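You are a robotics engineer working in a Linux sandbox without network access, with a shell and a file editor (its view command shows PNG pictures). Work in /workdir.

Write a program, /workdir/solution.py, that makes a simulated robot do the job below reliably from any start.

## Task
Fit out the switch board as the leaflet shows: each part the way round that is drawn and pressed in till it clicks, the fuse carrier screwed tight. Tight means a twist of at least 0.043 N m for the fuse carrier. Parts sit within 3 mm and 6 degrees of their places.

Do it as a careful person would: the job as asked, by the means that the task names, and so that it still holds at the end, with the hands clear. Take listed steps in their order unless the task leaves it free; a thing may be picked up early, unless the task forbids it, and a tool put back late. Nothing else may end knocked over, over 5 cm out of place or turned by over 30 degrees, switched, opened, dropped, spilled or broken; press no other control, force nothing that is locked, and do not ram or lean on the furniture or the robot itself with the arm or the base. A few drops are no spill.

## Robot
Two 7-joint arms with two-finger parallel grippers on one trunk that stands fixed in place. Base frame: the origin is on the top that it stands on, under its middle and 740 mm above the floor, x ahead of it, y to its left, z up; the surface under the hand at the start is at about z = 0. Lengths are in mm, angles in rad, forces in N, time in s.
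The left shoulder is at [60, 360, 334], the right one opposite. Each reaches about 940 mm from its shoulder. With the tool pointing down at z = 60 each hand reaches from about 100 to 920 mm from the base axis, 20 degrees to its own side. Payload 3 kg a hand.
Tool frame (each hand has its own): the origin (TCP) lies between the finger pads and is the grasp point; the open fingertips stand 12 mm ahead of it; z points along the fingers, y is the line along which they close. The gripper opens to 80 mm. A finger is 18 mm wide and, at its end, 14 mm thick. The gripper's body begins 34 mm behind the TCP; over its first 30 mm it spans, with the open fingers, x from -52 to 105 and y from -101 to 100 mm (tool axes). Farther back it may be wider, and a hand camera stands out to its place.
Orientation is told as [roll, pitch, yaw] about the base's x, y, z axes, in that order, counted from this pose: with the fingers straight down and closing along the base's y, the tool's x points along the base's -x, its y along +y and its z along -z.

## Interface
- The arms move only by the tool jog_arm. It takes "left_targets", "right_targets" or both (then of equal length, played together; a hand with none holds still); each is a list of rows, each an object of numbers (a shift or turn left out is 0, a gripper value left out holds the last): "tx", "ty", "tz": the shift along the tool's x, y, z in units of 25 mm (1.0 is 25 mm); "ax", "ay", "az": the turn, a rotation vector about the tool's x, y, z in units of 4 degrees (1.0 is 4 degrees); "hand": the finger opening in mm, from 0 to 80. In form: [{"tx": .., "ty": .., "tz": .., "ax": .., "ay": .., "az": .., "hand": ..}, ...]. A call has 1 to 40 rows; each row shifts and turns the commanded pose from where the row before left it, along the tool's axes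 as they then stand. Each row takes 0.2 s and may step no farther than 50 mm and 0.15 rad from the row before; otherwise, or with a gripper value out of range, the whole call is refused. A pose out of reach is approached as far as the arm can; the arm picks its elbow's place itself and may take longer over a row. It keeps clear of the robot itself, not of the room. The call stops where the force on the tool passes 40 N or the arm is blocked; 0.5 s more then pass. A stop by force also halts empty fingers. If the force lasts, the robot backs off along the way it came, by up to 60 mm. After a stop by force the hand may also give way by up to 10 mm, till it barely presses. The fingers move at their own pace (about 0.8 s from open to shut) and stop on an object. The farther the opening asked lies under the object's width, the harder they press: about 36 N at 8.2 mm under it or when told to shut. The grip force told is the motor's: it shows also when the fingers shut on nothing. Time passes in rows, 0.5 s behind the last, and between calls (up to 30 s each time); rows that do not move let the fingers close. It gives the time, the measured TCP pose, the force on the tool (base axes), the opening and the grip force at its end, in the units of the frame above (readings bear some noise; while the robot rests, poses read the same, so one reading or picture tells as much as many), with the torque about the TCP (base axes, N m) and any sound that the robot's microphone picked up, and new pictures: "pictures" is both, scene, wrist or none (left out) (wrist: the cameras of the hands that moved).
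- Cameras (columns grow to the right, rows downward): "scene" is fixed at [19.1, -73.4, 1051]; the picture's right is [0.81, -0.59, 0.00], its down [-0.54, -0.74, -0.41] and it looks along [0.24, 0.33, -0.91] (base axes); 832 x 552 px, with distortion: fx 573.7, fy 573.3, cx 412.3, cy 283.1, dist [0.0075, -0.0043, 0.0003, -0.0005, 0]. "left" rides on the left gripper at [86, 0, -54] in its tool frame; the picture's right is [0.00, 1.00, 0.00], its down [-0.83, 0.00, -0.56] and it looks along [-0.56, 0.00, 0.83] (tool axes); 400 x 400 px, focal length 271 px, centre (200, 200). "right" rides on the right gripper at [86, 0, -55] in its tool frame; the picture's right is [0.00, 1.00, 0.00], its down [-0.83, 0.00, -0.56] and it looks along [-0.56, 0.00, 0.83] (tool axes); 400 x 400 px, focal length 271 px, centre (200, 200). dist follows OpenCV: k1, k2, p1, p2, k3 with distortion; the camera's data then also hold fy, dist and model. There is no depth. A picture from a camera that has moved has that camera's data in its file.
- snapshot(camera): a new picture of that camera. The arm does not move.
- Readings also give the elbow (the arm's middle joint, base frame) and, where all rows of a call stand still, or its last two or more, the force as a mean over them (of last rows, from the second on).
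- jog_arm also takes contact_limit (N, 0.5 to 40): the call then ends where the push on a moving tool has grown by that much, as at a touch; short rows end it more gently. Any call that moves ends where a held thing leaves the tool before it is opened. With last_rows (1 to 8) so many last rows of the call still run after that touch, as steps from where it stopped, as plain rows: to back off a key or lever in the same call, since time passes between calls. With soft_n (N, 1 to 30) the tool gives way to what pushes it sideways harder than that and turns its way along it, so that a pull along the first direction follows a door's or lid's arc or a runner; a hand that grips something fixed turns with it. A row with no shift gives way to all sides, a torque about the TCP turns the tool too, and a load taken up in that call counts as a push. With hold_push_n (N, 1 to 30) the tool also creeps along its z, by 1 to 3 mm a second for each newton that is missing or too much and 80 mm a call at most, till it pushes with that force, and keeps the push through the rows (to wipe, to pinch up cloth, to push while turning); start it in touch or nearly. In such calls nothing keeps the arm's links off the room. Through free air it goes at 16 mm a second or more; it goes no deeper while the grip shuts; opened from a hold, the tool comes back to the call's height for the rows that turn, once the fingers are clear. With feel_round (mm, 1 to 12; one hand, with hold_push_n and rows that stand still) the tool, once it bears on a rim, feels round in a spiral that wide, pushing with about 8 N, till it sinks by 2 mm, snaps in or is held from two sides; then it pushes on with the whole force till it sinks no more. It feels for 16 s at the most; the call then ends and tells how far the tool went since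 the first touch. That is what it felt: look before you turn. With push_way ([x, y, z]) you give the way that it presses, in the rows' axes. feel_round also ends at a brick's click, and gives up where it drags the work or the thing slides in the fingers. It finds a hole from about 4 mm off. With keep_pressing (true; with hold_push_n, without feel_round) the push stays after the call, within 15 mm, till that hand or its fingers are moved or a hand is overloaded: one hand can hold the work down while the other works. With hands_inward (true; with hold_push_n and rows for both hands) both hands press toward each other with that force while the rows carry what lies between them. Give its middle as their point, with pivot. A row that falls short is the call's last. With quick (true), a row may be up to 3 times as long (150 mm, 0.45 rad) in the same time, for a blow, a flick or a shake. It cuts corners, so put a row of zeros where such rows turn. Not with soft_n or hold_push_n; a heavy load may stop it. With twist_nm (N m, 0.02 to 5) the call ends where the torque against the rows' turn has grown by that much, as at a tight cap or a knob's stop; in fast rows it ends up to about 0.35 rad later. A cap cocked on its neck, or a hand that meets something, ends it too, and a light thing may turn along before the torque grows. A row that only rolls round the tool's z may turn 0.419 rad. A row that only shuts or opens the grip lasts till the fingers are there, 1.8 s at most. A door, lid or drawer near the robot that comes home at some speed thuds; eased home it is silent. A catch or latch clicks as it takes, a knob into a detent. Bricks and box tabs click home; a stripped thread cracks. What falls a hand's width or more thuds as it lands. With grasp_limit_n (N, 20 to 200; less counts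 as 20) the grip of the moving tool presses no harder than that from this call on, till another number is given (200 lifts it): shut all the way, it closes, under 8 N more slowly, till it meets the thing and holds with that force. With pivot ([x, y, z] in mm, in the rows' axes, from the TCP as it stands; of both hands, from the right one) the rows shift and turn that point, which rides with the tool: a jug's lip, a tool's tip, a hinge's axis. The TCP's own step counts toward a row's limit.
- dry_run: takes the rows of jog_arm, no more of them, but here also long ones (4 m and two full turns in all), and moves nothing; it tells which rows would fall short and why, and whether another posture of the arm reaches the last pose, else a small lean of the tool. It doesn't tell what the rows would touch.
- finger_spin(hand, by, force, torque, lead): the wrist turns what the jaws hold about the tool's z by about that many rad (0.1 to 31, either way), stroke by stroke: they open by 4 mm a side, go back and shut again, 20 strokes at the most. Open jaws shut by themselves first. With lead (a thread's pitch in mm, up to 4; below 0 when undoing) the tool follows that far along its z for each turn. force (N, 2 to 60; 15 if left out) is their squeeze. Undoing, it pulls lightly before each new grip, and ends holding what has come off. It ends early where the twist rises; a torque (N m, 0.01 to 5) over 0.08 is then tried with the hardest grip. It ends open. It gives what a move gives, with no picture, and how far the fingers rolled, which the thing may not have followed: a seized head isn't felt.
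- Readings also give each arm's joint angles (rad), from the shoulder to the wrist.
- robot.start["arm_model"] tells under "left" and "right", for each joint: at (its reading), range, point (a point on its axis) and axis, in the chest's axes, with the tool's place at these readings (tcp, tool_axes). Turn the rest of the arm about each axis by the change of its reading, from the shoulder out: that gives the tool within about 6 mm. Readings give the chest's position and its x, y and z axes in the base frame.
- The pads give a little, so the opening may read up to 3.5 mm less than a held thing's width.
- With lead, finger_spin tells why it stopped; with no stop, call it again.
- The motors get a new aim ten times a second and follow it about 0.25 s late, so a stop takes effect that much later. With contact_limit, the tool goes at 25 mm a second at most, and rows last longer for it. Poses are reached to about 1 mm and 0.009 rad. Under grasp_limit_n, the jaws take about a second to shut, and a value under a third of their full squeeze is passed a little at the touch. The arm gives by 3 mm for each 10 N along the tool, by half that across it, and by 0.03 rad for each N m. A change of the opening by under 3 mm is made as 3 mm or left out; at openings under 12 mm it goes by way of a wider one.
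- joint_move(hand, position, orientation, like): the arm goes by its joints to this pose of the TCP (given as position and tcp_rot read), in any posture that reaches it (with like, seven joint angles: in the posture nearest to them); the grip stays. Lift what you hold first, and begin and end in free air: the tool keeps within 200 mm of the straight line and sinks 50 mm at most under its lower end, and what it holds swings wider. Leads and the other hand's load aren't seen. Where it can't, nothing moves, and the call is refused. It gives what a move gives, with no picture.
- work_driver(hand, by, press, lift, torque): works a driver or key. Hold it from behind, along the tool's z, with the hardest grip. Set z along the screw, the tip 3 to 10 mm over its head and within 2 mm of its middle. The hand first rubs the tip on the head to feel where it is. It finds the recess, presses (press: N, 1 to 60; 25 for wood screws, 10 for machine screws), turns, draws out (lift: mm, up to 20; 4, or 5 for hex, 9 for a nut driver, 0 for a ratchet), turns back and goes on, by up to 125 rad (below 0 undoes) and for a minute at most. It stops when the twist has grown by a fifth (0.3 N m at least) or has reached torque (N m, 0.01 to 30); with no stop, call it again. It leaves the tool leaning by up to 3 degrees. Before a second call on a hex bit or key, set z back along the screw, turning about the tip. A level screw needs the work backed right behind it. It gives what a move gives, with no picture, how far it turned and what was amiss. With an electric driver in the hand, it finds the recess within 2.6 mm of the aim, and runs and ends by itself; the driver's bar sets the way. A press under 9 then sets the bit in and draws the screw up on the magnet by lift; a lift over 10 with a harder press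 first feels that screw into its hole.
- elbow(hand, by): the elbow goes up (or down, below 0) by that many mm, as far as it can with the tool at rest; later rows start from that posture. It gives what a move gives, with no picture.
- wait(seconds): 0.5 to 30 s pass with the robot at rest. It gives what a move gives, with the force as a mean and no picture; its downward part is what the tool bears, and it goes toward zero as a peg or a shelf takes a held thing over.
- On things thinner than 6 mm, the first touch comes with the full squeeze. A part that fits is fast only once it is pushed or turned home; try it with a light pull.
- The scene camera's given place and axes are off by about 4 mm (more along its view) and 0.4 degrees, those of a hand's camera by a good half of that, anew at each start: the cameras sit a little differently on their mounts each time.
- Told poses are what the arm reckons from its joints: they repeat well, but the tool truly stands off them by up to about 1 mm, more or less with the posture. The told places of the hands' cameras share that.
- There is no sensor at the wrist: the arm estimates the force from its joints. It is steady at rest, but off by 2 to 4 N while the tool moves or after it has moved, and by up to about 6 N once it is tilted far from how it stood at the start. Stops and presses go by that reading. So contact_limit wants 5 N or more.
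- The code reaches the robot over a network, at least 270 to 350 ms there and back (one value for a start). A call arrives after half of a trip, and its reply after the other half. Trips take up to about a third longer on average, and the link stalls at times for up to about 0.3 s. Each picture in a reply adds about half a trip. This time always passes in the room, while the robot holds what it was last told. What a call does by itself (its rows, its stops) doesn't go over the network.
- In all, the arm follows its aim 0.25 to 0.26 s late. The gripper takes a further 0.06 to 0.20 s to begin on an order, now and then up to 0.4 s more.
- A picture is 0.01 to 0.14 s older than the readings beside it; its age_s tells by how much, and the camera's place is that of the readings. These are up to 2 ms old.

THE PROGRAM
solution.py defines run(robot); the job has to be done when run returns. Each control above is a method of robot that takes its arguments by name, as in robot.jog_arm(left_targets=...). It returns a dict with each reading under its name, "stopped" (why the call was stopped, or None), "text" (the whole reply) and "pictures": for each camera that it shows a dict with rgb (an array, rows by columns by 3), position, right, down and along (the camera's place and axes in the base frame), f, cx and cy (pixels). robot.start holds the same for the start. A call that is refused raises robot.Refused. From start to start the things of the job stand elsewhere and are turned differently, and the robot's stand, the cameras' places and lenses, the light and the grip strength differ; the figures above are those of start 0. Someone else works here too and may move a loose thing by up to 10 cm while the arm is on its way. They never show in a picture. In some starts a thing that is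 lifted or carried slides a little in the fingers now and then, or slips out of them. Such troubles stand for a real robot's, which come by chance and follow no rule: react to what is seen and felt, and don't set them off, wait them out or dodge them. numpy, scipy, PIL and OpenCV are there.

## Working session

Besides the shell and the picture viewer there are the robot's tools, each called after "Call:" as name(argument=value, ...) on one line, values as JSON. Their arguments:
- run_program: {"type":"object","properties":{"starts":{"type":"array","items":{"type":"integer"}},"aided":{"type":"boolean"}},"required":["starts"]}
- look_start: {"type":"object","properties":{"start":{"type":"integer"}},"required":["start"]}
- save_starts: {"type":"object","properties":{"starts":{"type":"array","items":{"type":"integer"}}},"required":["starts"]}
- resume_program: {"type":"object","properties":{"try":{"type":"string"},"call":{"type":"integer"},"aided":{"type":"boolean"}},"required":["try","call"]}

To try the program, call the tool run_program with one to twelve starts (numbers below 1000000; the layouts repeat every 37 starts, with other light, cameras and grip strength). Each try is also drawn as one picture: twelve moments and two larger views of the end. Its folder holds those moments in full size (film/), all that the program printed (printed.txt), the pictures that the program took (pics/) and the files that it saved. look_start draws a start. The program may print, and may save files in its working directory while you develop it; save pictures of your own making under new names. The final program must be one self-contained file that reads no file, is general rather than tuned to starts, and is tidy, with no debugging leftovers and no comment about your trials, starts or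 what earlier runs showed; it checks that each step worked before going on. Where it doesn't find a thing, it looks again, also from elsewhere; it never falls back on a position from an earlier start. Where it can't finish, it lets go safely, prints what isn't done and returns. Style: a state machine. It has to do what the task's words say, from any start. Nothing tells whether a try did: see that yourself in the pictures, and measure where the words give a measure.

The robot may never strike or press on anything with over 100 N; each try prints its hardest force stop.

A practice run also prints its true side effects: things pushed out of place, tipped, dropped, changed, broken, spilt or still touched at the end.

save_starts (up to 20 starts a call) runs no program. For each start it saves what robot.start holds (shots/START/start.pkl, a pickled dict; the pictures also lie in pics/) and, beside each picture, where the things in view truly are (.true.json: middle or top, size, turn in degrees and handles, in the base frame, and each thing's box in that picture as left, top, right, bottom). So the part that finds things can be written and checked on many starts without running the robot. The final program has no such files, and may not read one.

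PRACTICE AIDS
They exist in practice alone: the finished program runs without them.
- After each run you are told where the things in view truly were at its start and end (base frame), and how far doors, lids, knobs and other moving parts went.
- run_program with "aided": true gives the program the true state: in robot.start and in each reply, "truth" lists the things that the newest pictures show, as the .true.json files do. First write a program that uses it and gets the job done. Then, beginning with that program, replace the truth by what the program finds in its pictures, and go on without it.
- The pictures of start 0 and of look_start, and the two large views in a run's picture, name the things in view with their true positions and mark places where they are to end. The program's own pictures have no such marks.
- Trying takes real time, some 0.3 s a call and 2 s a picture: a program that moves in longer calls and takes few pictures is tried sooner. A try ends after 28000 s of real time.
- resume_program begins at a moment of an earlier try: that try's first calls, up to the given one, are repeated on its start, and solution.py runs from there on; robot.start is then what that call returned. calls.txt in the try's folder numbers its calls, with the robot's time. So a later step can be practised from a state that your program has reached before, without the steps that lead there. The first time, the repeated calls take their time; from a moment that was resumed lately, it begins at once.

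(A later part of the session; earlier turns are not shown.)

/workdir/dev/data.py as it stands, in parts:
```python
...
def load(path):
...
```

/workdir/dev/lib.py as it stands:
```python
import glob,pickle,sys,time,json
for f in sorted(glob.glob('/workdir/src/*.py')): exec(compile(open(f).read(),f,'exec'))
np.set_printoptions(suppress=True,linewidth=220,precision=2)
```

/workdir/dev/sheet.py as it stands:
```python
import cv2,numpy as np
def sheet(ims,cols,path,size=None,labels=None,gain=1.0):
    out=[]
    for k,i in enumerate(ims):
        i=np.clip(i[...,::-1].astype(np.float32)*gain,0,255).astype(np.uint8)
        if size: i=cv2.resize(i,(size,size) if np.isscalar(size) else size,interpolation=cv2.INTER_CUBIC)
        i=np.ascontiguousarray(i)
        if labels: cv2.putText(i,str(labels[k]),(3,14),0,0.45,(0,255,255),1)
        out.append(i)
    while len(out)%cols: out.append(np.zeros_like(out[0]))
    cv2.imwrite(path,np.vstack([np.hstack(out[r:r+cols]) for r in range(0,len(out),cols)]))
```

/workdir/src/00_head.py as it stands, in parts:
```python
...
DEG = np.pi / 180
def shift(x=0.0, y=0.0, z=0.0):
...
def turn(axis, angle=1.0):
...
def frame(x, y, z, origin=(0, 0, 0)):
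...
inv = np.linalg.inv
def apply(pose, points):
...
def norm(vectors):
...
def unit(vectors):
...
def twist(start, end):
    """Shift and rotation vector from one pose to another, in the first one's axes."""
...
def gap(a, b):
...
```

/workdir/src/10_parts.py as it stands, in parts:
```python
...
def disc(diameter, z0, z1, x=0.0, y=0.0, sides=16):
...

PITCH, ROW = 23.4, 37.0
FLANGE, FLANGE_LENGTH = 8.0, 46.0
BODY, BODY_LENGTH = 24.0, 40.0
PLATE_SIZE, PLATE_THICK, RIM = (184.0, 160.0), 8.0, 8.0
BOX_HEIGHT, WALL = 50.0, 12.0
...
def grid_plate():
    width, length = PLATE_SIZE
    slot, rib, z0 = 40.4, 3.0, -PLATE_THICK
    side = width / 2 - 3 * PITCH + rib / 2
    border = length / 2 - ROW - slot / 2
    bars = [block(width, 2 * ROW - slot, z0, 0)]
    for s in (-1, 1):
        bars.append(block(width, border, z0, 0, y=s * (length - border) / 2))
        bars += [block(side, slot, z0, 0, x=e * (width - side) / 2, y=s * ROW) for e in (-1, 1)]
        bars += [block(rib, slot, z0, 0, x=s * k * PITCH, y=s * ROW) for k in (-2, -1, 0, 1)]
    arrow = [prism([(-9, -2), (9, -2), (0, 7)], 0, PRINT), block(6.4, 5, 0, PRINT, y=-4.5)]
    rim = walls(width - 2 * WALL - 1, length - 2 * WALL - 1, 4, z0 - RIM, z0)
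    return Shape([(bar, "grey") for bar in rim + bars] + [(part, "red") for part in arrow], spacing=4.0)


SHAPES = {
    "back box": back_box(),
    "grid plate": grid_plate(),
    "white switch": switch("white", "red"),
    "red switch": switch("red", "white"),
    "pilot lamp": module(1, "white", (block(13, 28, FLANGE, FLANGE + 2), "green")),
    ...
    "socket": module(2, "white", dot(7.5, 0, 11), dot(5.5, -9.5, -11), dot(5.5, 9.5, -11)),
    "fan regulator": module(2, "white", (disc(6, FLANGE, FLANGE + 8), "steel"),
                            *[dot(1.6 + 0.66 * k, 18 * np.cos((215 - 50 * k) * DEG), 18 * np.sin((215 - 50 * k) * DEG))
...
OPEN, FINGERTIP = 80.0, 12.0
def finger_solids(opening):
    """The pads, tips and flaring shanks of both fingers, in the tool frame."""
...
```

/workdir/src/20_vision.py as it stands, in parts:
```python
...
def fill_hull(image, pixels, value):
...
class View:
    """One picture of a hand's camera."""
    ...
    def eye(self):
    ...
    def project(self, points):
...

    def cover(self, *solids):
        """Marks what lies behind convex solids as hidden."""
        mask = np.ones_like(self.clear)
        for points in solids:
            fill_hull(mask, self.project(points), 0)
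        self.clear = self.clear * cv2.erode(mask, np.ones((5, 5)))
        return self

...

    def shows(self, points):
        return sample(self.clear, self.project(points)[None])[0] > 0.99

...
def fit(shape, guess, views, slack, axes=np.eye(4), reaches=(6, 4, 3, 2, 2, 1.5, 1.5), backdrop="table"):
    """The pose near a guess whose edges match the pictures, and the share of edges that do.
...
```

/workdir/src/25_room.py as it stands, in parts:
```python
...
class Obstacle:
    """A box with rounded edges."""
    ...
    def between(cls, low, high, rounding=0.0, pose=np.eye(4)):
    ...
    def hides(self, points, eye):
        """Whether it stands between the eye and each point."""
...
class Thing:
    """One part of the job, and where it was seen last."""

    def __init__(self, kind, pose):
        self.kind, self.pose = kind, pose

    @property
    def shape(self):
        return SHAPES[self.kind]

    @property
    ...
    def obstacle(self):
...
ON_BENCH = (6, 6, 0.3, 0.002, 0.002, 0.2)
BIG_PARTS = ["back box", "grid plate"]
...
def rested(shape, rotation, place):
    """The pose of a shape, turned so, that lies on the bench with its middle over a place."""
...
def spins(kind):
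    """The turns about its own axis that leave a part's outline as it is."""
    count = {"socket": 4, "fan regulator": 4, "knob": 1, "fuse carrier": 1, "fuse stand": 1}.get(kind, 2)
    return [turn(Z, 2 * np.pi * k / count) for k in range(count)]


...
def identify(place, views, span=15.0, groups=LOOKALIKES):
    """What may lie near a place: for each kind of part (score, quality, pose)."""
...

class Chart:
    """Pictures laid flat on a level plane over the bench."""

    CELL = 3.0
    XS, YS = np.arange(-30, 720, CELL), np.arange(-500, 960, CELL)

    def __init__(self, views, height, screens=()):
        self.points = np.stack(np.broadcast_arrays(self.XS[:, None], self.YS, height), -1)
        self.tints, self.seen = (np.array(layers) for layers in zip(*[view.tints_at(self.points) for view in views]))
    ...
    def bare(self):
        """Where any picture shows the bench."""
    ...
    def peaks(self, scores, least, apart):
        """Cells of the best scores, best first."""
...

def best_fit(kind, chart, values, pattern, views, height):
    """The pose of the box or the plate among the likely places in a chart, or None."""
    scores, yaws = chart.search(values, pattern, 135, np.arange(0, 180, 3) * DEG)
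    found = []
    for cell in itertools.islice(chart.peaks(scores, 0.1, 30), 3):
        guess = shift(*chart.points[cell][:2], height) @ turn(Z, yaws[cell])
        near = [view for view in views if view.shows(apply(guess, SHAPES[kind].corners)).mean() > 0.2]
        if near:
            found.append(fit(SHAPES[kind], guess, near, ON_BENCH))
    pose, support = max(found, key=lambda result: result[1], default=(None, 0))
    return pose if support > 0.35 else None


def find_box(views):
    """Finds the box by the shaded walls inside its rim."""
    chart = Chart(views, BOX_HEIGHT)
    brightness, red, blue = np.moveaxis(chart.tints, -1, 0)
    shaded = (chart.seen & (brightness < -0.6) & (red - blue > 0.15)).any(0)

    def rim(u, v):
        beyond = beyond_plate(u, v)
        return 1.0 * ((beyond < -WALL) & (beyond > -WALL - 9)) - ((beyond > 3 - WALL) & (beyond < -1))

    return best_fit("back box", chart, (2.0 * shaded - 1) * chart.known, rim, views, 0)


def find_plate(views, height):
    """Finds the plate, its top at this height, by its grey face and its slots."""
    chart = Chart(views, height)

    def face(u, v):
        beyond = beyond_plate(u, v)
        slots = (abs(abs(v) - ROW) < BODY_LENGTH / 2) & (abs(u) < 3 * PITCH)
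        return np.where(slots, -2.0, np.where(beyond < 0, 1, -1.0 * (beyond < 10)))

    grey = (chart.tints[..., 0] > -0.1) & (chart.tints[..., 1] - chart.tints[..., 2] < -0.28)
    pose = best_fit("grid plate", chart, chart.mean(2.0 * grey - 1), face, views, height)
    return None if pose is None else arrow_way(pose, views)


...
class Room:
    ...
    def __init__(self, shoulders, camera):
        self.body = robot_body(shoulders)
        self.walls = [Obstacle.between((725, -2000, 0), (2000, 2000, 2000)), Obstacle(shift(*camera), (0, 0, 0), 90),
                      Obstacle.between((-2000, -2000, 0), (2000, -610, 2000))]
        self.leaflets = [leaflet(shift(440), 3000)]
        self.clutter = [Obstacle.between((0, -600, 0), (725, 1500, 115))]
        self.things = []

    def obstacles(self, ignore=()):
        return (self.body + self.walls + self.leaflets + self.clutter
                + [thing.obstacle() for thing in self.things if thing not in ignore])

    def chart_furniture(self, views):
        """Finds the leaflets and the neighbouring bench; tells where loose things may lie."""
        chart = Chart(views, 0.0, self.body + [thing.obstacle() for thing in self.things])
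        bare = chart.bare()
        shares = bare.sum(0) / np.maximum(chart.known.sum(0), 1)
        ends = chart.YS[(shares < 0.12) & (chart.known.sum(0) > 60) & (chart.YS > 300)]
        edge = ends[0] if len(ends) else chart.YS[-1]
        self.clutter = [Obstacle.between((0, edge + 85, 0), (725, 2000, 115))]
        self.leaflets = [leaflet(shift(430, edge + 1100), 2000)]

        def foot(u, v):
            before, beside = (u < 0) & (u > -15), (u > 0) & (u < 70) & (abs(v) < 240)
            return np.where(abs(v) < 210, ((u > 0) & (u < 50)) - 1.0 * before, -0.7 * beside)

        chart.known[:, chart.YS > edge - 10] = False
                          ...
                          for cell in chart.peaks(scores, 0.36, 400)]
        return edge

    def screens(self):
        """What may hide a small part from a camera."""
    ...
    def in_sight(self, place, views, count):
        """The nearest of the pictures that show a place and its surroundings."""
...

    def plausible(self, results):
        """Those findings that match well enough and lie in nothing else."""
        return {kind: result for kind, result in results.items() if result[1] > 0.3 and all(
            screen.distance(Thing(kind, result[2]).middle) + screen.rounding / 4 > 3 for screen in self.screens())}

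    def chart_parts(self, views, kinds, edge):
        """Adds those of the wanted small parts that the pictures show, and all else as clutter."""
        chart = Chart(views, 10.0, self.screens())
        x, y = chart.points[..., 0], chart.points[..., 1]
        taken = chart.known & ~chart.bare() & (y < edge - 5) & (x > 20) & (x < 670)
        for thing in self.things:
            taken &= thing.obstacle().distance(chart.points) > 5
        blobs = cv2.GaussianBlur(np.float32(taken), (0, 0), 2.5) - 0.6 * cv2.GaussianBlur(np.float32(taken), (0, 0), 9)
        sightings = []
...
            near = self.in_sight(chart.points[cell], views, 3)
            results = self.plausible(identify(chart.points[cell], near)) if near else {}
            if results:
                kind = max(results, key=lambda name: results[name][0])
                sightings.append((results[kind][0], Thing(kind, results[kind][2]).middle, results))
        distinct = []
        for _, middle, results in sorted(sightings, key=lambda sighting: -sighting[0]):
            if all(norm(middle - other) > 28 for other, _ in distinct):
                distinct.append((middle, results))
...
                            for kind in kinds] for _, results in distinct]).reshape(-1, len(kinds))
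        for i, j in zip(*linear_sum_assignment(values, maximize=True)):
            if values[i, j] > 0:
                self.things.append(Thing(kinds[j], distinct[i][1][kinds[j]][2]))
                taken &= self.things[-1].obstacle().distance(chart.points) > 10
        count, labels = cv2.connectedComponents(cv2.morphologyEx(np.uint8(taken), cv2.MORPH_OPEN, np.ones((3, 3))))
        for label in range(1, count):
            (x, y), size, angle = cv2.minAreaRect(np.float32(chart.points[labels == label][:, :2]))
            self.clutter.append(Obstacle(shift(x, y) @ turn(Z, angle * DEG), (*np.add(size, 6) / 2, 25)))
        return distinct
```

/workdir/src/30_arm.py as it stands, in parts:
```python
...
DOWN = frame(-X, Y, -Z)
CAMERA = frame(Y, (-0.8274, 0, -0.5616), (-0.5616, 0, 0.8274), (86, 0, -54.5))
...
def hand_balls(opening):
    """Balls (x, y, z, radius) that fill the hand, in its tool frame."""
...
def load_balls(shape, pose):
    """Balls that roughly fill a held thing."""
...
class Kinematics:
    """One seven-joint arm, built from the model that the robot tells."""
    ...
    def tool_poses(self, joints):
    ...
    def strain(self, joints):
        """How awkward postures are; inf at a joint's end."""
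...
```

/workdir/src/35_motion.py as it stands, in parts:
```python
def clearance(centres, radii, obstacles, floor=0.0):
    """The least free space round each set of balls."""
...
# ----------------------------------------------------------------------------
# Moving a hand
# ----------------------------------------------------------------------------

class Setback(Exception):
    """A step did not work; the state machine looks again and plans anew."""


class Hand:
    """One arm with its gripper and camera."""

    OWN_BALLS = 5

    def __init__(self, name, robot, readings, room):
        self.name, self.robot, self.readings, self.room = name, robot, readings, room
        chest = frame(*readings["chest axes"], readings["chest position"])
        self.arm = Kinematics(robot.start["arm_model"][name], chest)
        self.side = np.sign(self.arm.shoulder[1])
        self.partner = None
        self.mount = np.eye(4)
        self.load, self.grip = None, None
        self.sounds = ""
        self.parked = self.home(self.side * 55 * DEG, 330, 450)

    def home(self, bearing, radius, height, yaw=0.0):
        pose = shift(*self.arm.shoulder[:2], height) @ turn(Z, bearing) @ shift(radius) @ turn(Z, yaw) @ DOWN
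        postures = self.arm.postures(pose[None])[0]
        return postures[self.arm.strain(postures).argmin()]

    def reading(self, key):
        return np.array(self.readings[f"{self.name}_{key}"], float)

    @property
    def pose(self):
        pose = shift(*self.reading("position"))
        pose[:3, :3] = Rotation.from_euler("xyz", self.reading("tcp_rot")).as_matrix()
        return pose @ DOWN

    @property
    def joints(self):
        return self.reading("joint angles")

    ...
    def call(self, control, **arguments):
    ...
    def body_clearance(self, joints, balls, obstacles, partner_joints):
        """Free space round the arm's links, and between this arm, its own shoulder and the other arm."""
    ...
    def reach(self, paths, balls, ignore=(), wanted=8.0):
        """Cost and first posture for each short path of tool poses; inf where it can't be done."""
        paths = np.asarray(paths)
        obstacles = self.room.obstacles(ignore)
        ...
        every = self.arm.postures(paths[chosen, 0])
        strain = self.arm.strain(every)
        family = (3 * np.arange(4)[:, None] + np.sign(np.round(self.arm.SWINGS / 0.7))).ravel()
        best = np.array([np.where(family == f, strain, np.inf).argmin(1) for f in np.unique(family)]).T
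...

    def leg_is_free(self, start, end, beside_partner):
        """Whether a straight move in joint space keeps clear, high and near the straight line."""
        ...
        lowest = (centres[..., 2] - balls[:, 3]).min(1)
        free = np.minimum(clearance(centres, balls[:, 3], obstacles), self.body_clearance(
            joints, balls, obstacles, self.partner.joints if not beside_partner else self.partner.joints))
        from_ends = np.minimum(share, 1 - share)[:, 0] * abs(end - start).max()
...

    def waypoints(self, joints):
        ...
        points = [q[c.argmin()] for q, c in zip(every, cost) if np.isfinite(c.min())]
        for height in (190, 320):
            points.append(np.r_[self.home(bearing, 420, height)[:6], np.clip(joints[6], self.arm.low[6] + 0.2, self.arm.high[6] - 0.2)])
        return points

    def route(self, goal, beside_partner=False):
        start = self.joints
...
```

Call:
run_program(starts=[0])

```text
start 0: the program ran to its end; ended at 573 s after 150 calls; force stops 0; side effects: none; picture: runs/010_start0/film.png
truly, at the start (base frame, mm): wooden back box middle [312.0, 211.0, 25.0], turned -82.0 degrees; grid plate middle [419.0, 453.0, 8.0], turned -75.0 degrees; white switch middle [458.0, -55.0, 11.0], turned 30.0 degrees; white switch middle [205.0, 26.0, 11.0], turned 102.0 degrees; white switch middle [185.0, -92.0, 11.0], turned 137.0 degrees; white switch middle [552.0, -16.0, 11.0], turned 38.0 degrees; fan regulator middle [458.0, 170.0, 22.0], turned -100.0 degrees; socket module middle [377.0, 5.0, 16.0], turned -74.0 degrees; red switch middle [108.0, -40.0, 11.0], turned -10.0 degrees; pilot lamp middle [94.0, 231.0, 11.0], turned -98.0 degrees; fuse holder middle [304.0, -101.0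, 11.0], turned -95.0 degrees; charging port middle [482.0, 294.0, 11.0], turned 47.0 degrees; fuse carrier middle [233.0, 427.0, 8.0], turned -14.0 degrees; drive middle [382.0, 695.0, 58.0], turned -180.0 degrees; leaflet middle [647.0, 287.0, 133.0], turned -88.0 degrees; fuse stand middle [263.0, 485.0, 12.0], turned -90.0 degrees
truly, at the end (base frame, mm): wooden back box middle [312.0, 211.0, 25.0], turned -82.0 degrees; grid plate middle [419.0, 453.0, 8.0], turned -75.0 degrees; white switch middle [458.0, -55.0, 11.0], turned 30.0 degrees; white switch middle [205.0, 26.0, 11.0], turned 102.0 degrees; white switch middle [185.0, -92.0, 11.0], turned 137.0 degrees; white switch middle [552.0, -16.0, 11.0], turned 38.0 degrees; fan regulator middle [458.0, 170.0, 22.0], turned -100.0 degrees; socket module middle [377.0, 5.0, 16.0], turned -74.0 degrees; red switch middle [108.0, -40.0, 11.0], turned -10.0 degrees; pilot lamp middle [94.0, 231.0, 11.0], turned -98.0 degrees; fuse holder middle [304.0, -101.0, 11.0], turned -95.0 degrees; charging port middle [482.0, 294.0, 11.0], turned 47.0 degrees; fuse carrier middle [233.0, 427.0, 8.0], turned -14.0 degrees; leaflet middle [647.0, 287.0, 133.0], turned -88.0 degrees; fuse stand middle [263.0, 485.0, 12.0], turned -90.0 degrees; key chart middle [587.0, -410.0, 133.0], turned -90.0 degrees
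145
```

```bash
cd /workdir && cat > tmp/j.py <<'E'
exec(open('dev/data.py').read())
log,st=pickle.load(open('runs/010_start0/log.pkl','rb'))
arm=Kinematics(st['arm_model']['left'],frame(*st['chest axes'],st['chest position'])); print(arm.low,arm.high)
def info(a,b):
    s=np.linspace(0,1,40)[:,None]; P=arm.tool_poses(a+(b-a)*s); p=P[:,:3,3]
    return 'dev %.0f sink %.0f maxdq %.2f tilt %.0f'%(norm(p-(p[0]+(p[-1]-p[0])*s)).max(),min(p[0,2],p[-1,2])-p[:,2].min(),abs(a-b).max(),np.degrees(np.arccos(-P[:,2,2].max()))),p[0].round(),p[-1].round()
for a,b,r,t,e in log:
    if r is not None: print(r[:12],a,b,*info(a,b))
    elif abs(e-b).max()>.1: print('diff',b,e)
print(sorted([(round(abs(a-b).max(),2),round(t,1)) for a,b,r,t,e in log if r is None])[-25:])
print('families',sum(b[5]<0 for a,b,r,t,e in log if r is None))
E
python3 tmp/j.py | sed 's/np.float64//g'
```

```text
[-2.86 -1.73 -2.86  0.1  -2.86 -0.58 -3.65] [2.86 1.73 2.86 3.04 2.86 3.12 2.08]
noway [-1.35  0.12  0.58  2.37  0.33  1.29 -2.73] [-2.44  0.82  1.29  2.66 -0.93  0.11 -0.51] dev 125 sink 104 maxdq 2.22 tilt 40 [374. 576. 181.] [406. 673. 167.]
diff [ 0.68 -0.04 -0.    2.53 -0.    0.65 -0.47] [ 0.51 -0.04  0.17  2.53  0.02  0.65 -0.48]
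noway [ 0.36 -0.2  -0.2   2.68  0.81  0.98 -2.31] [ 2.14  0.35 -1.53  2.61 -0.01  0.33 -2.02] dev 93 sink 67 maxdq 1.78 tilt 40 [408. 207. 210.] [479. 132. 178.]
diff [-1.61 -0.04  0.18  2.5   0.29  1.35 -2.87] [-1.38 -0.04 -0.05  2.5   0.28  1.34 -2.87]
diff [-0.01 -0.   -0.28  2.4  -0.06  1.18 -1.88] [-0.77 -0.    0.47  2.4  -0.06  1.18 -1.87]
diff [ 0.63  0.04  0.    2.38 -0.    0.72 -1.6 ] [ 0.44  0.04  0.19  2.38 -0.01  0.72 -1.6 ]
diff [ 0.91 -0.08 -0.41  2.77  1.05  0.22  1.54] [ 0.77 -0.07 -0.26  2.77  1.07  0.23  1.53]
diff [ 0.81  0.02 -0.    2.3   0.    0.82 -3.51] [ 0.56  0.02  0.25  2.3  -0.01  0.83 -3.51]
noway [ 0.42 -0.61 -0.    2.95 -0.01  0.8  -1.44] [ 1.16  1.04 -1.55  2.46  0.49  1.26  1.85] dev 150 sink 122 maxdq 3.29 tilt 45 [340. 236. 224.] [363. 575. 189.]
diff [ 0.6   0.02  0.01  2.37 -0.    0.75 -2.3 ] [ 1.06  0.02 -0.45  2.37  0.02  0.76 -2.31]
diff [ 0.7  -0.58 -1.    2.93 -2.63 -0.42  1.35] [ 0.64 -0.55 -0.98  2.94 -2.54 -0.43  1.24]
diff [-1.16 -0.14  0.33  2.58  0.42  1.34 -2.8 ] [-1.03 -0.14  0.2   2.58  0.4   1.33 -2.78]
diff [-0.66 -0.66 -0.09  2.9   2.64 -0.22 -2.61] [-0.61 -0.67 -0.07  2.93  2.48 -0.23 -2.41]
diff [ 0.54  0.04  0.    2.5  -0.    0.6  -0.42] [ 0.78  0.04 -0.23  2.5   0.02  0.6  -0.43]
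diff [ 2.42 -0.07 -1.14  2.45  0.19  1.39 -2.84] [ 2.28 -0.06 -1.    2.45  0.2   1.39 -2.85]
noway [ 2.28 -0.06 -1.    2.45  0.2   1.39 -2.85] [-0.63  0.34  1.52  2.71 -0.79  0.13 -3.06] dev 123 sink 91 maxdq 2.91 tilt 40 [114.  27. 207.] [264. -47. 173.]
diff [-0.45  0.09  0.85  2.37  0.56  1.18 -2.46] [-0.32  0.08  0.72  2.37  0.57  1.19 -2.47]
it found no  [-0.59 -0.5   0.07  2.73 -0.23  1.23 -0.57] [ 1.52 -1.25 -1.35  2.94 -1.29  1.3   1.47] dev 105 sink 0 maxdq 2.12 tilt 23 [295. 544. 260.] [320. 229. 163.]
diff [-1.15 -0.63  0.32  2.9   2.61 -0.26 -2.16] [-1.1  -0.63  0.32  2.92  2.5  -0.26 -2.02]
[((3.31), 5.5), ((3.32), 5.5), ((3.39), 5.6), ((3.41), 5.6), ((3.42), 5.6), ((3.43), 5.7), ((3.54), 5.8), ((3.56), 5.8), ((3.57), 5.8), ((3.62), 5.9), ((3.75), 6.0), ((3.78), 6.1), ((3.88), 6.2), ((3.9), 6.2), ((4.01), 6.4), ((4.14), 6.6), ((4.17), 6.7), ((4.23), 6.9), ((4.45), 7.0), ((4.49), 7.1), ((4.52), 7.1), ((4.66), 7.3), ((4.71), 7.3), ((5.25), 8.1), ((5.28), 8.1)]
families 8
```

```bash
cd /workdir && cat dev/t5.py && python3 - <<'E'
s=open('src/35_motion.py').read()
s=s.replace('''    def __init__(self, name, robot, readings, room):
        self.name, self.robot, self.readings, self.room = name, robot, readings, room
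        chest = frame(*readings["chest axes"], readings["chest position"])
        self.arm = Kinematics(robot.start["arm_model"][name], chest)
        self.side = np.sign(self.arm.shoulder[1])
        self.partner = None
        self.mount = np.eye(4)
        self.load, self.grip = None, None
        self.sounds = ""
        self.parked = self.home(self.side * 55 * DEG, 330, 450)
''','''    def __init__(self, name, arm, robot, readings, room):
        self.name, self.arm, self.robot, self.readings, self.room = name, arm, robot, readings, room
        self.side = np.sign(arm.shoulder[1])
        self.partner = None
        self.mount, self.bench = np.eye(4), None
        self.load, self.grip, self.width = None, None, 0.0
        self.sounds, self.snags = "", []
        self.parked = self.home(50 * DEG, 330, 450) if self.side > 0 else self.home(-12 * DEG, 310, 450)
''')
s=s.replace("def home(self, bearing, radius, height, yaw=0.0):","def home(self, bearing, radius, height):").replace(" @ shift(radius) @ turn(Z, yaw) @ DOWN"," @ shift(radius) @ DOWN")
s=s.replace('''        strain = self.arm.strain(every)
        family''','''        strain = self.arm.strain(every) + sum(3.0 * (abs(every - snag).max(-1) < 0.35) for snag in self.snags)
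        family''')
s=s.replace("def leg_is_free(self, start, end, beside_partner):","def leg_is_free(self, start, end):")
s=s.replace('''        free = np.minimum(clearance(centres, balls[:, 3], obstacles), self.body_clearance(
            joints, balls, obstacles, self.partner.joints if not beside_partner else self.partner.joints))''','''        free = np.minimum(clearance(centres, balls[:, 3], obstacles),
                          self.body_clearance(joints, balls, obstacles, self.partner.joints))''')
s=s.replace(", beside_partner=False","").replace(", beside_partner)",")")
s=s.replace('''            points.append(np.r_[self.home(bearing, 420, height)[:6], np.clip(joints[6], self.arm.low[6] + 0.2, self.arm.high[6] - 0.2)])
''','''            points.append(np.r_[self.home(bearing, 420, height)[:6], wrist])
''').replace('''        for height in (190, 320):''','''        wrist = np.clip(joints[6], self.arm.low[6] + 0.2, self.arm.high[6] - 0.2)
        for height in (190, 320):''')
a=s.index('    # Moving\n')
s=s[:a]+'''    # Moving

    def travel(self, goal, pose=None):
        """Goes through free air to a posture, whose tool pose may be given exactly."""
        if abs(goal - self.joints).max() < 0.05 and pose is None:
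            return
        self.snags.append(goal)
        for joints in self.route(goal):
            aim = pose if joints is goal and pose is not None else self.arm.tool_poses(joints[None])[0]
            angles = Rotation.from_matrix((aim @ DOWN)[:3, :3]).as_euler("xyz")
            try:
                reply = self.call("joint_move", hand=self.name, position=aim[:3, 3].tolist(),
                                  orientation=angles.tolist(), like=joints.tolist())
            except self.robot.Refused as refusal:
                raise Setback(f"the {self.name} arm refused a move: {refusal}")
            if reply["stopped"]:
                raise Setback(f"the {self.name} arm was stopped: {reply['stopped']}")
            self.check_load()
        self.snags.pop()

    def park(self):
        self.travel(self.parked)

    def rows(self, goal, stride):
        step = twist(self.pose, goal)
        count = min(int(max(norm(step[:3]) / stride, norm(step[3:]) / 0.1)) + 1, 40)
        shifts = Rotation.from_rotvec(-np.outer(np.arange(count), step[3:]) / count).apply(step[:3] / count)
        return [dict(zip(("tx", "ty", "tz", "ax", "ay", "az"), np.r_[s / 25, step[3:] / count / (4 * DEG)].tolist()))
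                for s in shifts]

    def jog(self, rows, **options):
        return self.call("jog_arm", **{f"{self.name}_targets": rows}, **options)

    def slide(self, goal, stride=15.0, **options):
        """A short straight move; tells whether it ran to its end."""
        reply = self.jog(self.rows(goal, stride), **options)
        return not reply["stopped"] and gap(self.pose, goal) < 4

    def withdraw(self, distance):
        self.slide(self.pose @ shift(z=-distance))

    def set_fingers(self, opening, **options):
        if abs(opening - self.opening) > 1:
            self.jog([{"hand": float(opening)}], **options)

    # Holding

    def close_on(self, thing, width):
        """Shuts the fingers and takes the thing as the load if they stop at its width."""
        self.set_fingers(0)
        if not -4.0 < self.opening - width < 2.5:
            found = self.opening
            self.set_fingers(min(max(found, width) + 10, OPEN))
            raise Setback(f"the fingers met {found:.0f} mm where the {thing.kind} has {width:.0f}")
        self.load, self.grip, self.width = thing, inv(self.pose) @ thing.pose, self.opening
        self.grip[1, 3] -= apply(self.grip, thing.shape.middle)[1] * (abs(self.grip[1, 2]) < 0.5)

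    def check_load(self):
        if self.load is not None and self.opening < self.width - 8:
            thing, self.load = self.load, None
            raise Lost(f"the {thing.kind} slipped out of the fingers", self.pose[:3, 3])

    def let_go(self, spare=10.0):
        self.set_fingers(min(self.opening + spare, OPEN))
        thing, self.load = self.load, None
        thing.pose = self.pose @ self.grip
        return thing

    # Looking

    def look(self):
        return View(self, self.robot.snapshot(camera=self.name)["pictures"][self.name]).behind_fingers()

    def behind_load(self, view):
        if self.load is None:
            return view
        return view.behind(*[apply(view.tool @ self.grip, points) for points, _ in self.load.shape.solids])


'''
s=s.replace('''class Hand:''','''class Lost(Setback):
    """A thing is not where it was thought to be."""

    def __init__(self, message, place):
        super().__init__(message)
        self.place = place


class Hand:''')
open('src/35_motion.py','w').write(s)

s=open('src/20_vision.py').read()
a=s.index('    def cover(self'); b=s.index('    def shows')
s=s[:a]+'''    def behind(self, *solids):
        """This picture without what convex solids hide."""
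        mask, view = np.ones_like(self.clear), copy.copy(self)
        for points in solids:
            fill_hull(mask, self.project(points), 0)
        view.clear = self.clear * cv2.erode(mask, np.ones((5, 5)))
        return view

    def behind_fingers(self):
        return self.behind(*[apply(self.tool, points) for points in finger_solids(self.opening)])

'''+s[b:]
open('src/20_vision.py','w').write(s)

s=open('src/25_room.py').read()
s=s.replace('''    def __init__(self, kind, pose):
        self.kind, self.pose = kind, pose

    @property
    def shape(self):
        return SHAPES[self.kind]
''','''    def __init__(self, kind, pose, sure=True):
        self.kind, self.pose, self.sure = kind, pose, sure
        self.shape = SHAPES[kind]
''')
s=s.replace('''    count = {"socket": 4, "fan regulator": 4, "knob": 1, "fuse carrier": 1, "fuse stand": 1}.get(kind, 2)
''','''    count = {"socket": 4, "fan regulator": 4, "white switch": 2, "red switch": 2, "fuse holder": 2}.get(kind, 1)
''').replace('"""The turns about its own axis that leave a part\'s outline as it is."""','"""The turns about its own axis that change a part\'s marks but not its outline."""')
s=s.replace('''def best_fit(kind, chart, values, pattern, views, height):''','''def best_fit(shape, chart, values, pattern, views, height):''').replace("apply(guess, SHAPES[kind].corners)","apply(guess, shape.corners)")
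s=s.replace('''            found.append(fit(SHAPES[kind], guess, near, ON_BENCH))''','''            found += [fit(shape, guess @ turn(Z, half), near, ON_BENCH) for half in (0, np.pi)]''')
s=s.replace('best_fit("back box",','best_fit(SHAPES["back box"],').replace('best_fit("grid plate",','best_fit(shape,').replace("def find_plate(views, height):","def find_plate(shape, views, height):")
s=s.replace("np.where(slots, -2.0, np.where(beyond < 0, 1, -1.0 * (beyond < 10)))","np.where(beyond < 0, ~slots, -1.0 * (beyond < 10))").replace("by its grey face and its slots","by its grey face")
a=s.index('    def plausible')
s=s[:a]+'''    def plausible(self, results):
        """Those findings that match well enough, lie in nothing else and were not refuted by a closer look."""
        kept = {}
        for kind, result in results.items():
            middle = Thing(kind, result[2]).middle
            if (result[1] > 0.3 and all(screen.distance(middle) + screen.rounding / 4 > 3 for screen in self.screens())
                    and all(norm(middle - place) > 12 for place in self.refuted)):
                kept[kind] = result
        return kept

    def chart_parts(self, views, kinds):
        """Adds those of the wanted small parts that the pictures show; gives the boxes round all else."""
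        chart = Chart(views, 10.0, self.screens())
        x, y = chart.points[..., 0], chart.points[..., 1]
        taken = chart.known & ~chart.bare() & (y < self.edge - 5) & (x > 20) & (x < 670)
        for thing in self.things:
            taken &= thing.obstacle().distance(chart.points) > 8
        blobs = cv2.GaussianBlur(np.float32(taken), (0, 0), 2.5) - 0.6 * cv2.GaussianBlur(np.float32(taken), (0, 0), 9)
        sightings = []
        for cell in chart.peaks(blobs, 0.12, 34):
            near = self.in_sight(chart.points[cell], views, 3)
            results = self.plausible(identify(chart.points[cell], near)) if near else {}
            if results:
                kind = best_of(results)
                sightings.append((results[kind][0], Thing(kind, results[kind][2]).middle, results))
        places, distinct = [thing.middle for thing in self.things], []
        for _, middle, results in sorted(sightings, key=lambda sighting: -sighting[0]):
            if all(norm(middle - place) > 28 for place in places):
                places.append(middle)
                distinct.append(results)
        values = np.array([[results[kind][0] * results[kind][1] ** 2 if kind in results else 0 for kind in kinds]
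                           for results in distinct]).reshape(len(distinct), len(kinds))
        for i, j in zip(*linear_sum_assignment(values, maximize=True)):
            if values[i, j] > 0:
                score, quality, pose = distinct[i][kinds[j]]
                rival = max([result[0] for kind, result in distinct[i].items() if kind != kinds[j]], default=0)
                self.things.append(Thing(kinds[j], pose, sure=quality > 0.42 and rival < 0.95 * score))
                taken &= self.things[-1].obstacle().distance(chart.points) > 12
        count, labels = cv2.connectedComponents(cv2.morphologyEx(np.uint8(taken), cv2.MORPH_OPEN, np.ones((3, 3))))
        boxes = [cv2.minAreaRect(np.float32(chart.points[labels == label][:, :2])) for label in range(1, count)]
        return [Obstacle(shift(*middle) @ turn(Z, angle * DEG), (*np.add(size, 4) / 2, 22))
                for middle, size, angle in boxes]


'''
s=s.replace('''class Chart:''','''def best_of(results):
    return max(results, key=lambda kind: results[kind][0])


class Chart:''')
s=s.replace('''        self.clutter = [Obstacle.between((0, -600, 0), (725, 1500, 115))]
        self.things = []
''','''        self.neighbour = Obstacle.between((0, -600, 0), (725, 2000, 115))
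        self.edge = None
        self.things, self.clutter, self.refuted = [], [], []
''')
s=s.replace("self.leaflets + self.clutter\n","self.leaflets + [self.neighbour] + self.clutter\n")
s=s.replace('''        edge = ends[0] if len(ends) else chart.YS[-1]
        self.clutter = [Obstacle.between((0, edge + 85, 0), (725, 2000, 115))]''','''        self.edge = edge = ends[0] if len(ends) else chart.YS[-1]
        self.neighbour = Obstacle.between((0, edge + 85, 0), (725, 2000, 115))''').replace("        return edge\n","").replace("the neighbouring bench; tells where loose things may lie.","the edge to the neighbouring bench.")
open('src/25_room.py','w').write(s)
E
cat > src/40_plan.py <<'E'
# ----------------------------------------------------------------------------
# The leaflet's steps, and the grips that serve them
# ----------------------------------------------------------------------------

class Step:
    """One part and its seat: on the box for the plate, else on the plate."""

    def __init__(self, kind, column=0.0, row=0.0, height=0.0, depth=BODY, turns=1):
        self.kind, self.depth = kind, depth
        self.seats = [shift(column * PITCH, row * ROW, height) @ turn(Z, 2 * np.pi * k / turns) for k in range(turns)]


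def leaflet_steps():
    return [Step("grid plate", height=BOX_HEIGHT + PLATE_THICK, depth=RIM, turns=2),
            *[Step("white switch", column, 1) for column in (-2.5, -1.5, -0.5, 0.5)],
            Step("fan regulator", 2, 1),
            Step("socket", -2, -1),
            Step("red switch", -0.5, -1),
            Step("pilot lamp", 0.5, -1, turns=2),
            Step("fuse holder", 1.5, -1),
            Step("charging port", 2.5, -1, turns=2),
            Step("fuse carrier", 1.5, -1, height=FLANGE, depth=20.0, turns=12),
            Step("knob", 2, 1, height=FLANGE, depth=11.0, turns=12)]


HOVER = 70.0
SPARE = 14.0
CAP, KNOB = 16.0, 27.0
BAR = 2 * ROW - SLOT
MEETINGS = [shift(x, y, z) for z in (130, 180) for x in (420, 380, 340) for y in (0, -70, 90)]


def front_grips(kind):
    """The part's poses in the tool frame with which it can be fitted, and its width there."""
    if kind == "grid plate":
        return [inv(shift(s * PITCH / 2, 0, 1) @ turn(Z, yaw) @ DOWN) for s in (-1, 1) for yaw in (0, np.pi)], BAR
    if kind == "knob":
        return [inv(shift(z=13) @ turn(Z, yaw * DEG) @ DOWN) for yaw in range(0, 360, 30)], KNOB
    if kind == "fuse carrier":
        return [inv(shift(z=18) @ turn(Z, yaw * DEG) @ DOWN) for yaw in range(0, 360, 30)], CAP
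    return [inv(shift(z=12.5) @ turn(Z, yaw) @ DOWN) for yaw in (0, np.pi)], FLANGE_LENGTH


def extent(shape, axis):
    return abs(axis) @ (shape.high - shape.low)


def from_above(point, closing, tilt=0.0):
    """The tool's pose that closes along a level line through a point, its fingertips clear of the bench."""
    closing = unit(closing * (1, 1, 0))
    lowest = 2.0 + FINGERTIP * np.cos(tilt) + 9 * abs(np.sin(tilt))
    return frame(np.cross(closing, -Z), closing, -Z, (*point[:2], max(point[2], lowest))) @ turn(Y, tilt)


def side_grip(kind, pose):
    """For a part that lies on its side: the grip that leaves its face to the other hand, and its width there."""
    closing = np.cross(Z, pose[:3, 2])
    if kind == "fuse carrier":
        return inv(from_above(apply(pose, (0, 0, -3)), closing)) @ pose, CAP
    across = abs(closing @ pose[:3, 0]) > 0.7
    width = extent(SHAPES[kind], X) - 3 if across else BODY_LENGTH
    return inv(from_above(apply(pose, (0, 0, -13.5)) + 3 * Z, closing)) @ pose, width


def taking_grip(kind, side):
    """The front grip with which the other hand takes a part out of a side grip, and its width there."""
    toward = unit(inv(side)[:3, 2] * (1, 1, 0))
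    if kind != "fuse carrier":
        toward = np.round(toward)
    grips, width = front_grips(kind)
    grip = inv(frame(toward, np.cross(-Z, toward), -Z, inv(grips[0])[:3, 3]))
    return grip, width if kind == "fuse carrier" else extent(SHAPES[kind], grip[1, :3])


def any_grips(kind, pose):
    """All grips, with widths, by which a part can be carried to another place on the bench."""
    shape, upright = SHAPES[kind], pose[2, 2] > 0.9
    if kind == "grid plate":
        return [(grip, BAR) for grip in front_grips(kind)[0]]
    if kind == "fuse carrier" and abs(pose[2, 2]) < 0.5:
        holds = [((0, 0, 7.5), np.cross(Z, pose[:3, 2]), CAP)]
    elif kind in ("knob", "fuse carrier"):
        holds = [((0, 0, 8), turn(Z, yaw * DEG)[:3, 0], extent(shape, X)) for yaw in range(0, 180, 30)]
    else:
        point, less = ((0, 0, 8), (0, 0)) if upright else ((0, 0, -14), (3, 6))
        holds = [(point, pose[:3, i], extent(shape, axis) - less[i]) for i, axis in enumerate((X, Y))]
        holds.append((shape.middle, pose[:3, 2], extent(shape, Z) - 1))
    return [(inv(from_above(apply(pose, point), sign * closing, tilt * DEG)) @ pose, width)
            for point, closing, width in holds if abs(closing[2]) < 0.3
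            for sign in (1, -1) for tilt in (0, -15, 15, -28, 28, -40)]


def approach(tool):
    """The short path to a grasp or a seat."""
    return [tool @ shift(z=-HOVER), tool @ shift(z=-HOVER / 3), tool]


class Planner:
    """Weighs which hand takes a part, how, and where it goes."""

    def __init__(self, room, hands):
        self.room, self.hands = room, hands

    def grasp_costs(self, hand, thing, poses, grips, width):
        """Costs and postures for taking a thing from poses, or leaving it there, with these grips."""
        paths = [approach(pose @ inv(grip)) for pose, grip in zip(poses, grips)]
        return hand.reach(paths, hand_balls(min(width + SPARE, OPEN)), ignore=[thing])

    def seating(self, hand, step, base, grip):
        """Cost, posture and seat for fitting a part, held so, on a base."""
        ignore = [thing for thing in self.room.things if thing.kind in BIG_PARTS]
        balls = np.vstack([hand_balls(54), load_balls(SHAPES[step.kind], grip)])
        costs, postures = hand.reach([approach(base @ seat @ inv(grip)) for seat in step.seats], balls, ignore)
        costs[1:] += 0.5 * (len(step.seats) == 2 and step.kind != "grid plate")
        return costs.min(), postures[costs.argmin()], step.seats[costs.argmin()]

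    def meeting(self, giver, kind, side, taking):
        """Cost, postures and the part's pose for a handover, both hands leaning to their own sides."""
        lean = turn(Z, -giver.side * np.pi / 2) @ DOWN @ turn(Y, -45 * DEG) @ side
        poses = [place @ lean for place in MEETINGS]
        given, giving = giver.reach([[pose @ inv(side), pose @ inv(side) @ shift(z=-HOVER)] for pose in poses],
                                    hand_balls(OPEN), wanted=25)
        taken, taking = giver.partner.reach([approach(pose @ inv(taking)) for pose in poses], hand_balls(OPEN), wanted=25)
        costs = given + taken + [pose[2, 3] / 200 + sum(
            thing.obstacle().distance(pose[:3, 3] * (1, 1, 0) + 30 * Z) < 50
            for thing in self.room.things if thing.kind == "back box") for pose in poses]
        best = costs.argmin()
        return costs[best], giving[best], taking[best], poses[best]

    def direct(self, step, base, thing, poses):
        """For each pose of a part, the best way to its seat: (cost, hand, grip, width, posture)."""
        best = [(np.inf,)] * len(poses)
        for hand in self.hands:
            if poses[0][2, 2] > 0.9:
                grips, width = front_grips(thing.kind)
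                ways = [(grip, self.seating(hand, step, base, grip)[0]) for grip in grips]
            elif poses[0][2, 2] > -0.5:
                grip, width = side_grip(thing.kind, poses[0])
                taking, _ = taking_grip(thing.kind, grip)
                ways = [(grip, min(self.seating(hand.partner, step, base, taking)[0], 8.0)
                         + (8 if abs(taking[1, 1]) < 0.9 and thing.kind != "fuse carrier" else 0))]
            else:
                continue
            for grip, later in ways:
                if np.isfinite(later):
                    costs, postures = self.grasp_costs(hand, thing, poses, [grip] * len(poses), width)
                    best = [min(old, (cost + later, hand, grip, width, posture), key=lambda way: way[0])
                            for old, cost, posture in zip(best, costs, postures)]
        return best

    def free_places(self, thing, count):
        """Places on the bench with the most room round them, those between the arms first."""
        points = np.array([(x, y, 10.0) for x in range(200, 520, 20) for y in range(-240, int(self.room.edge) - 60, 20)])
        room = np.min([obstacle.distance(points) for obstacle in self.room.obstacles([thing])], 0)
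        needed = norm(thing.shape.high - thing.shape.low) / 2 + 4
        merit = np.where(room > needed, np.minimum(room, needed + 60) - 0.08 * norm(points - (370, 40, 10)), -np.inf)
        places = []
        while len(places) < count and np.isfinite(merit.max()):
            places.append(points[merit.argmax()])
            merit[norm(points - places[-1]) < 70] = -np.inf
        return places

    def resting_poses(self, step, base, thing, rest):
        """Poses at which a part may be left, and what each costs from there on."""
        poses = [rested(thing.shape, turn(Z, yaw * DEG) @ rest, place)
                 for place in self.free_places(thing, 6) for yaw in range(0, 360, 30)]
        return poses, np.array([way[0] for way in self.direct(step, base, thing, poses)] if poses else [])

    def detour(self, step, base, thing):
        """The best way to carry a part to where it is better to take: (cost, hand, grip, width, posture)."""
        starts = []
        for hand in self.hands:
            for width, group in itertools.groupby(any_grips(thing.kind, thing.pose), key=lambda pair: pair[1]):
                grips = [grip for grip, _ in group]
                costs, postures = self.grasp_costs(hand, thing, [thing.pose] * len(grips), grips, width)
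                leans = [1 + (thing.pose @ inv(grip))[2, 2] for grip in grips]
                starts += [(cost + 4 * lean, hand, grip, width, posture)
                           for cost, lean, grip, posture in zip(costs, leans, grips, postures) if np.isfinite(cost)]
        poses, later = self.resting_poses(step, base, thing, thing.pose)
        ways = [(np.inf,)]
        for cost, hand, grip, width, posture in sorted(starts, key=lambda way: way[0])[:6 * bool(poses)]:
            costs, _ = self.grasp_costs(hand, thing, poses, [grip] * len(poses), width)
            ways.append((cost + (costs + np.minimum(later, 30)).min(), hand, grip, width, posture))
        return min(ways, key=lambda way: way[0])

    def viewpoint(self, hands, place, distances, facing=None):
        """Hand, posture and pose for a free look at a place, if asked from the side that a face is turned to."""
        poses = np.array([shift(*place) @ turn(Z, yaw * DEG) @ DOWN @ turn(Y, tilt * DEG) @ shift(z=-distance)
                          for distance in distances for tilt in (0, -20) for yaw in range(0, 360, 30)])
        eyes = (poses @ CAMERA)[:, :3, 3]
        extra = 2.0 * norm(eyes - place) / min(distances)
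        extra += [5 * any(screen.hides(place[None], eye)[0] for screen in self.room.screens()
                          if screen.distance(place) > 0) for eye in eyes]
        if facing is not None:
            extra += 3 * np.maximum(0.55 - unit(eyes - place) @ facing, 0) * 3
        options = []
        for hand in hands:
            costs, postures = hand.reach(poses[:, None], hand.balls(), wanted=25)
            costs += extra + 0.3 * abs(postures - hand.joints).max(1)
            options.append((costs.min(), hand, postures[costs.argmin()], poses[costs.argmin()]))
        return min(options, key=lambda option: option[0])


E
python3 - <<'E'
s=open('/workdir/src/10_parts.py').read()
s=s.replace("PITCH, ROW = 23.4, 37.0","PITCH, ROW, SLOT = 23.4, 37.0, 40.4").replace("    slot, rib, z0 = 40.4, 3.0, -PLATE_THICK","    slot, rib, z0 = SLOT, 3.0, -PLATE_THICK")
s=s.replace('(disc(6, FLANGE, FLANGE + 8), "steel"),','(np.vstack([disc(6, FLANGE, FLANGE + 8), [(0, 0, FLANGE + 11)]]), "steel"),')
open('/workdir/src/10_parts.py','w').write(s)
E
```

```text
def run(robot):
    b = Bot(robot); np.set_printoptions(suppress=True, linewidth=200)
    def say(n, h): print(n, {k: v for k, v in brief(b.last, h).items() if 'joint' not in k})
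    def grip(h, g, **kw): b.last = robot.jog_arm(**{h + '_targets': [dict(hand=g)]}, **kw); say('grip', h)
    b.jm('left', [300, 550, 400], down(40))
    t = [t for t in robot.start['truth'] if t['centre'][:2] == [382, -99]][0]
    R = down(t['yaw'] + 180); p = np.array(t['centre']) + R[:, 0] * 7.5; p[2] = 15
    b.jm('right', p + [0, 0, 70], R); grip('right', 62); b.snap('right')
    b.go('right', [(p, R, None)], step=15); say('down', 'right'); b.snap('right')
    grip('right', 0); b.snap('right')
    b.go('right', [(p + [0, 0, 110], R, None)]); b.snap('right')
    RA = down(90, -45); pA = np.array([420., -15, 140])
    b.jm('right', pA, RA); b.snap('right')
    a = np.radians(4); f = RA @ [-np.cos(a), 0, -np.sin(a)]
    top = pA + RA @ [7.5 * -1, 0, 4] + f * 14
    RB = down(-90, -45 + 4); pB = top + f * 5.5
    print(RB[:, 2], f)
    b.jm('left', pB + f * 50, RB); grip('left', 64); b.snap('left')
    print(robot.dry_run(left_targets=[dict(tz=2.)])['text'])
    b.go('left', [(pB + f * 25, RB, None)], step=15); b.snap('left')
    b.go('left', [(pB, RB, None)], step=10); say('in', 'left'); b.snap('left'); b.snap('scene')
    grip('left', 0); say('both', 'right'); b.snap('left')
    grip('right', 62); say('A open', 'left')
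    b.go('right', [(pA - RA[:, 2] * 50, RA, None)], step=20); say('away', 'right'); b.snap('left'); b.snap('right')
    b.jm('right', [300, -450, 350], down(-30))
    R = down(-50); p = np.array([382., -60, 37.5])
    b.jm('left', p + [0, 0, 70], R); b.snap('left')
    b.go('left', [(p + [0, 0, 8], R, None)], step=20); b.snap('left')
    b.go('left', [(p - [0, 0, 6], R, None)], step=3, contact_limit=5); say('touch', 'left')
    grip('left', 64); b.snap('left')
    b.go('left', [(p + [0, 0, 60], R, None)], step=20); b.snap('left')
    pickle.dump(b.log, open('log.pkl', 'wb'))
```

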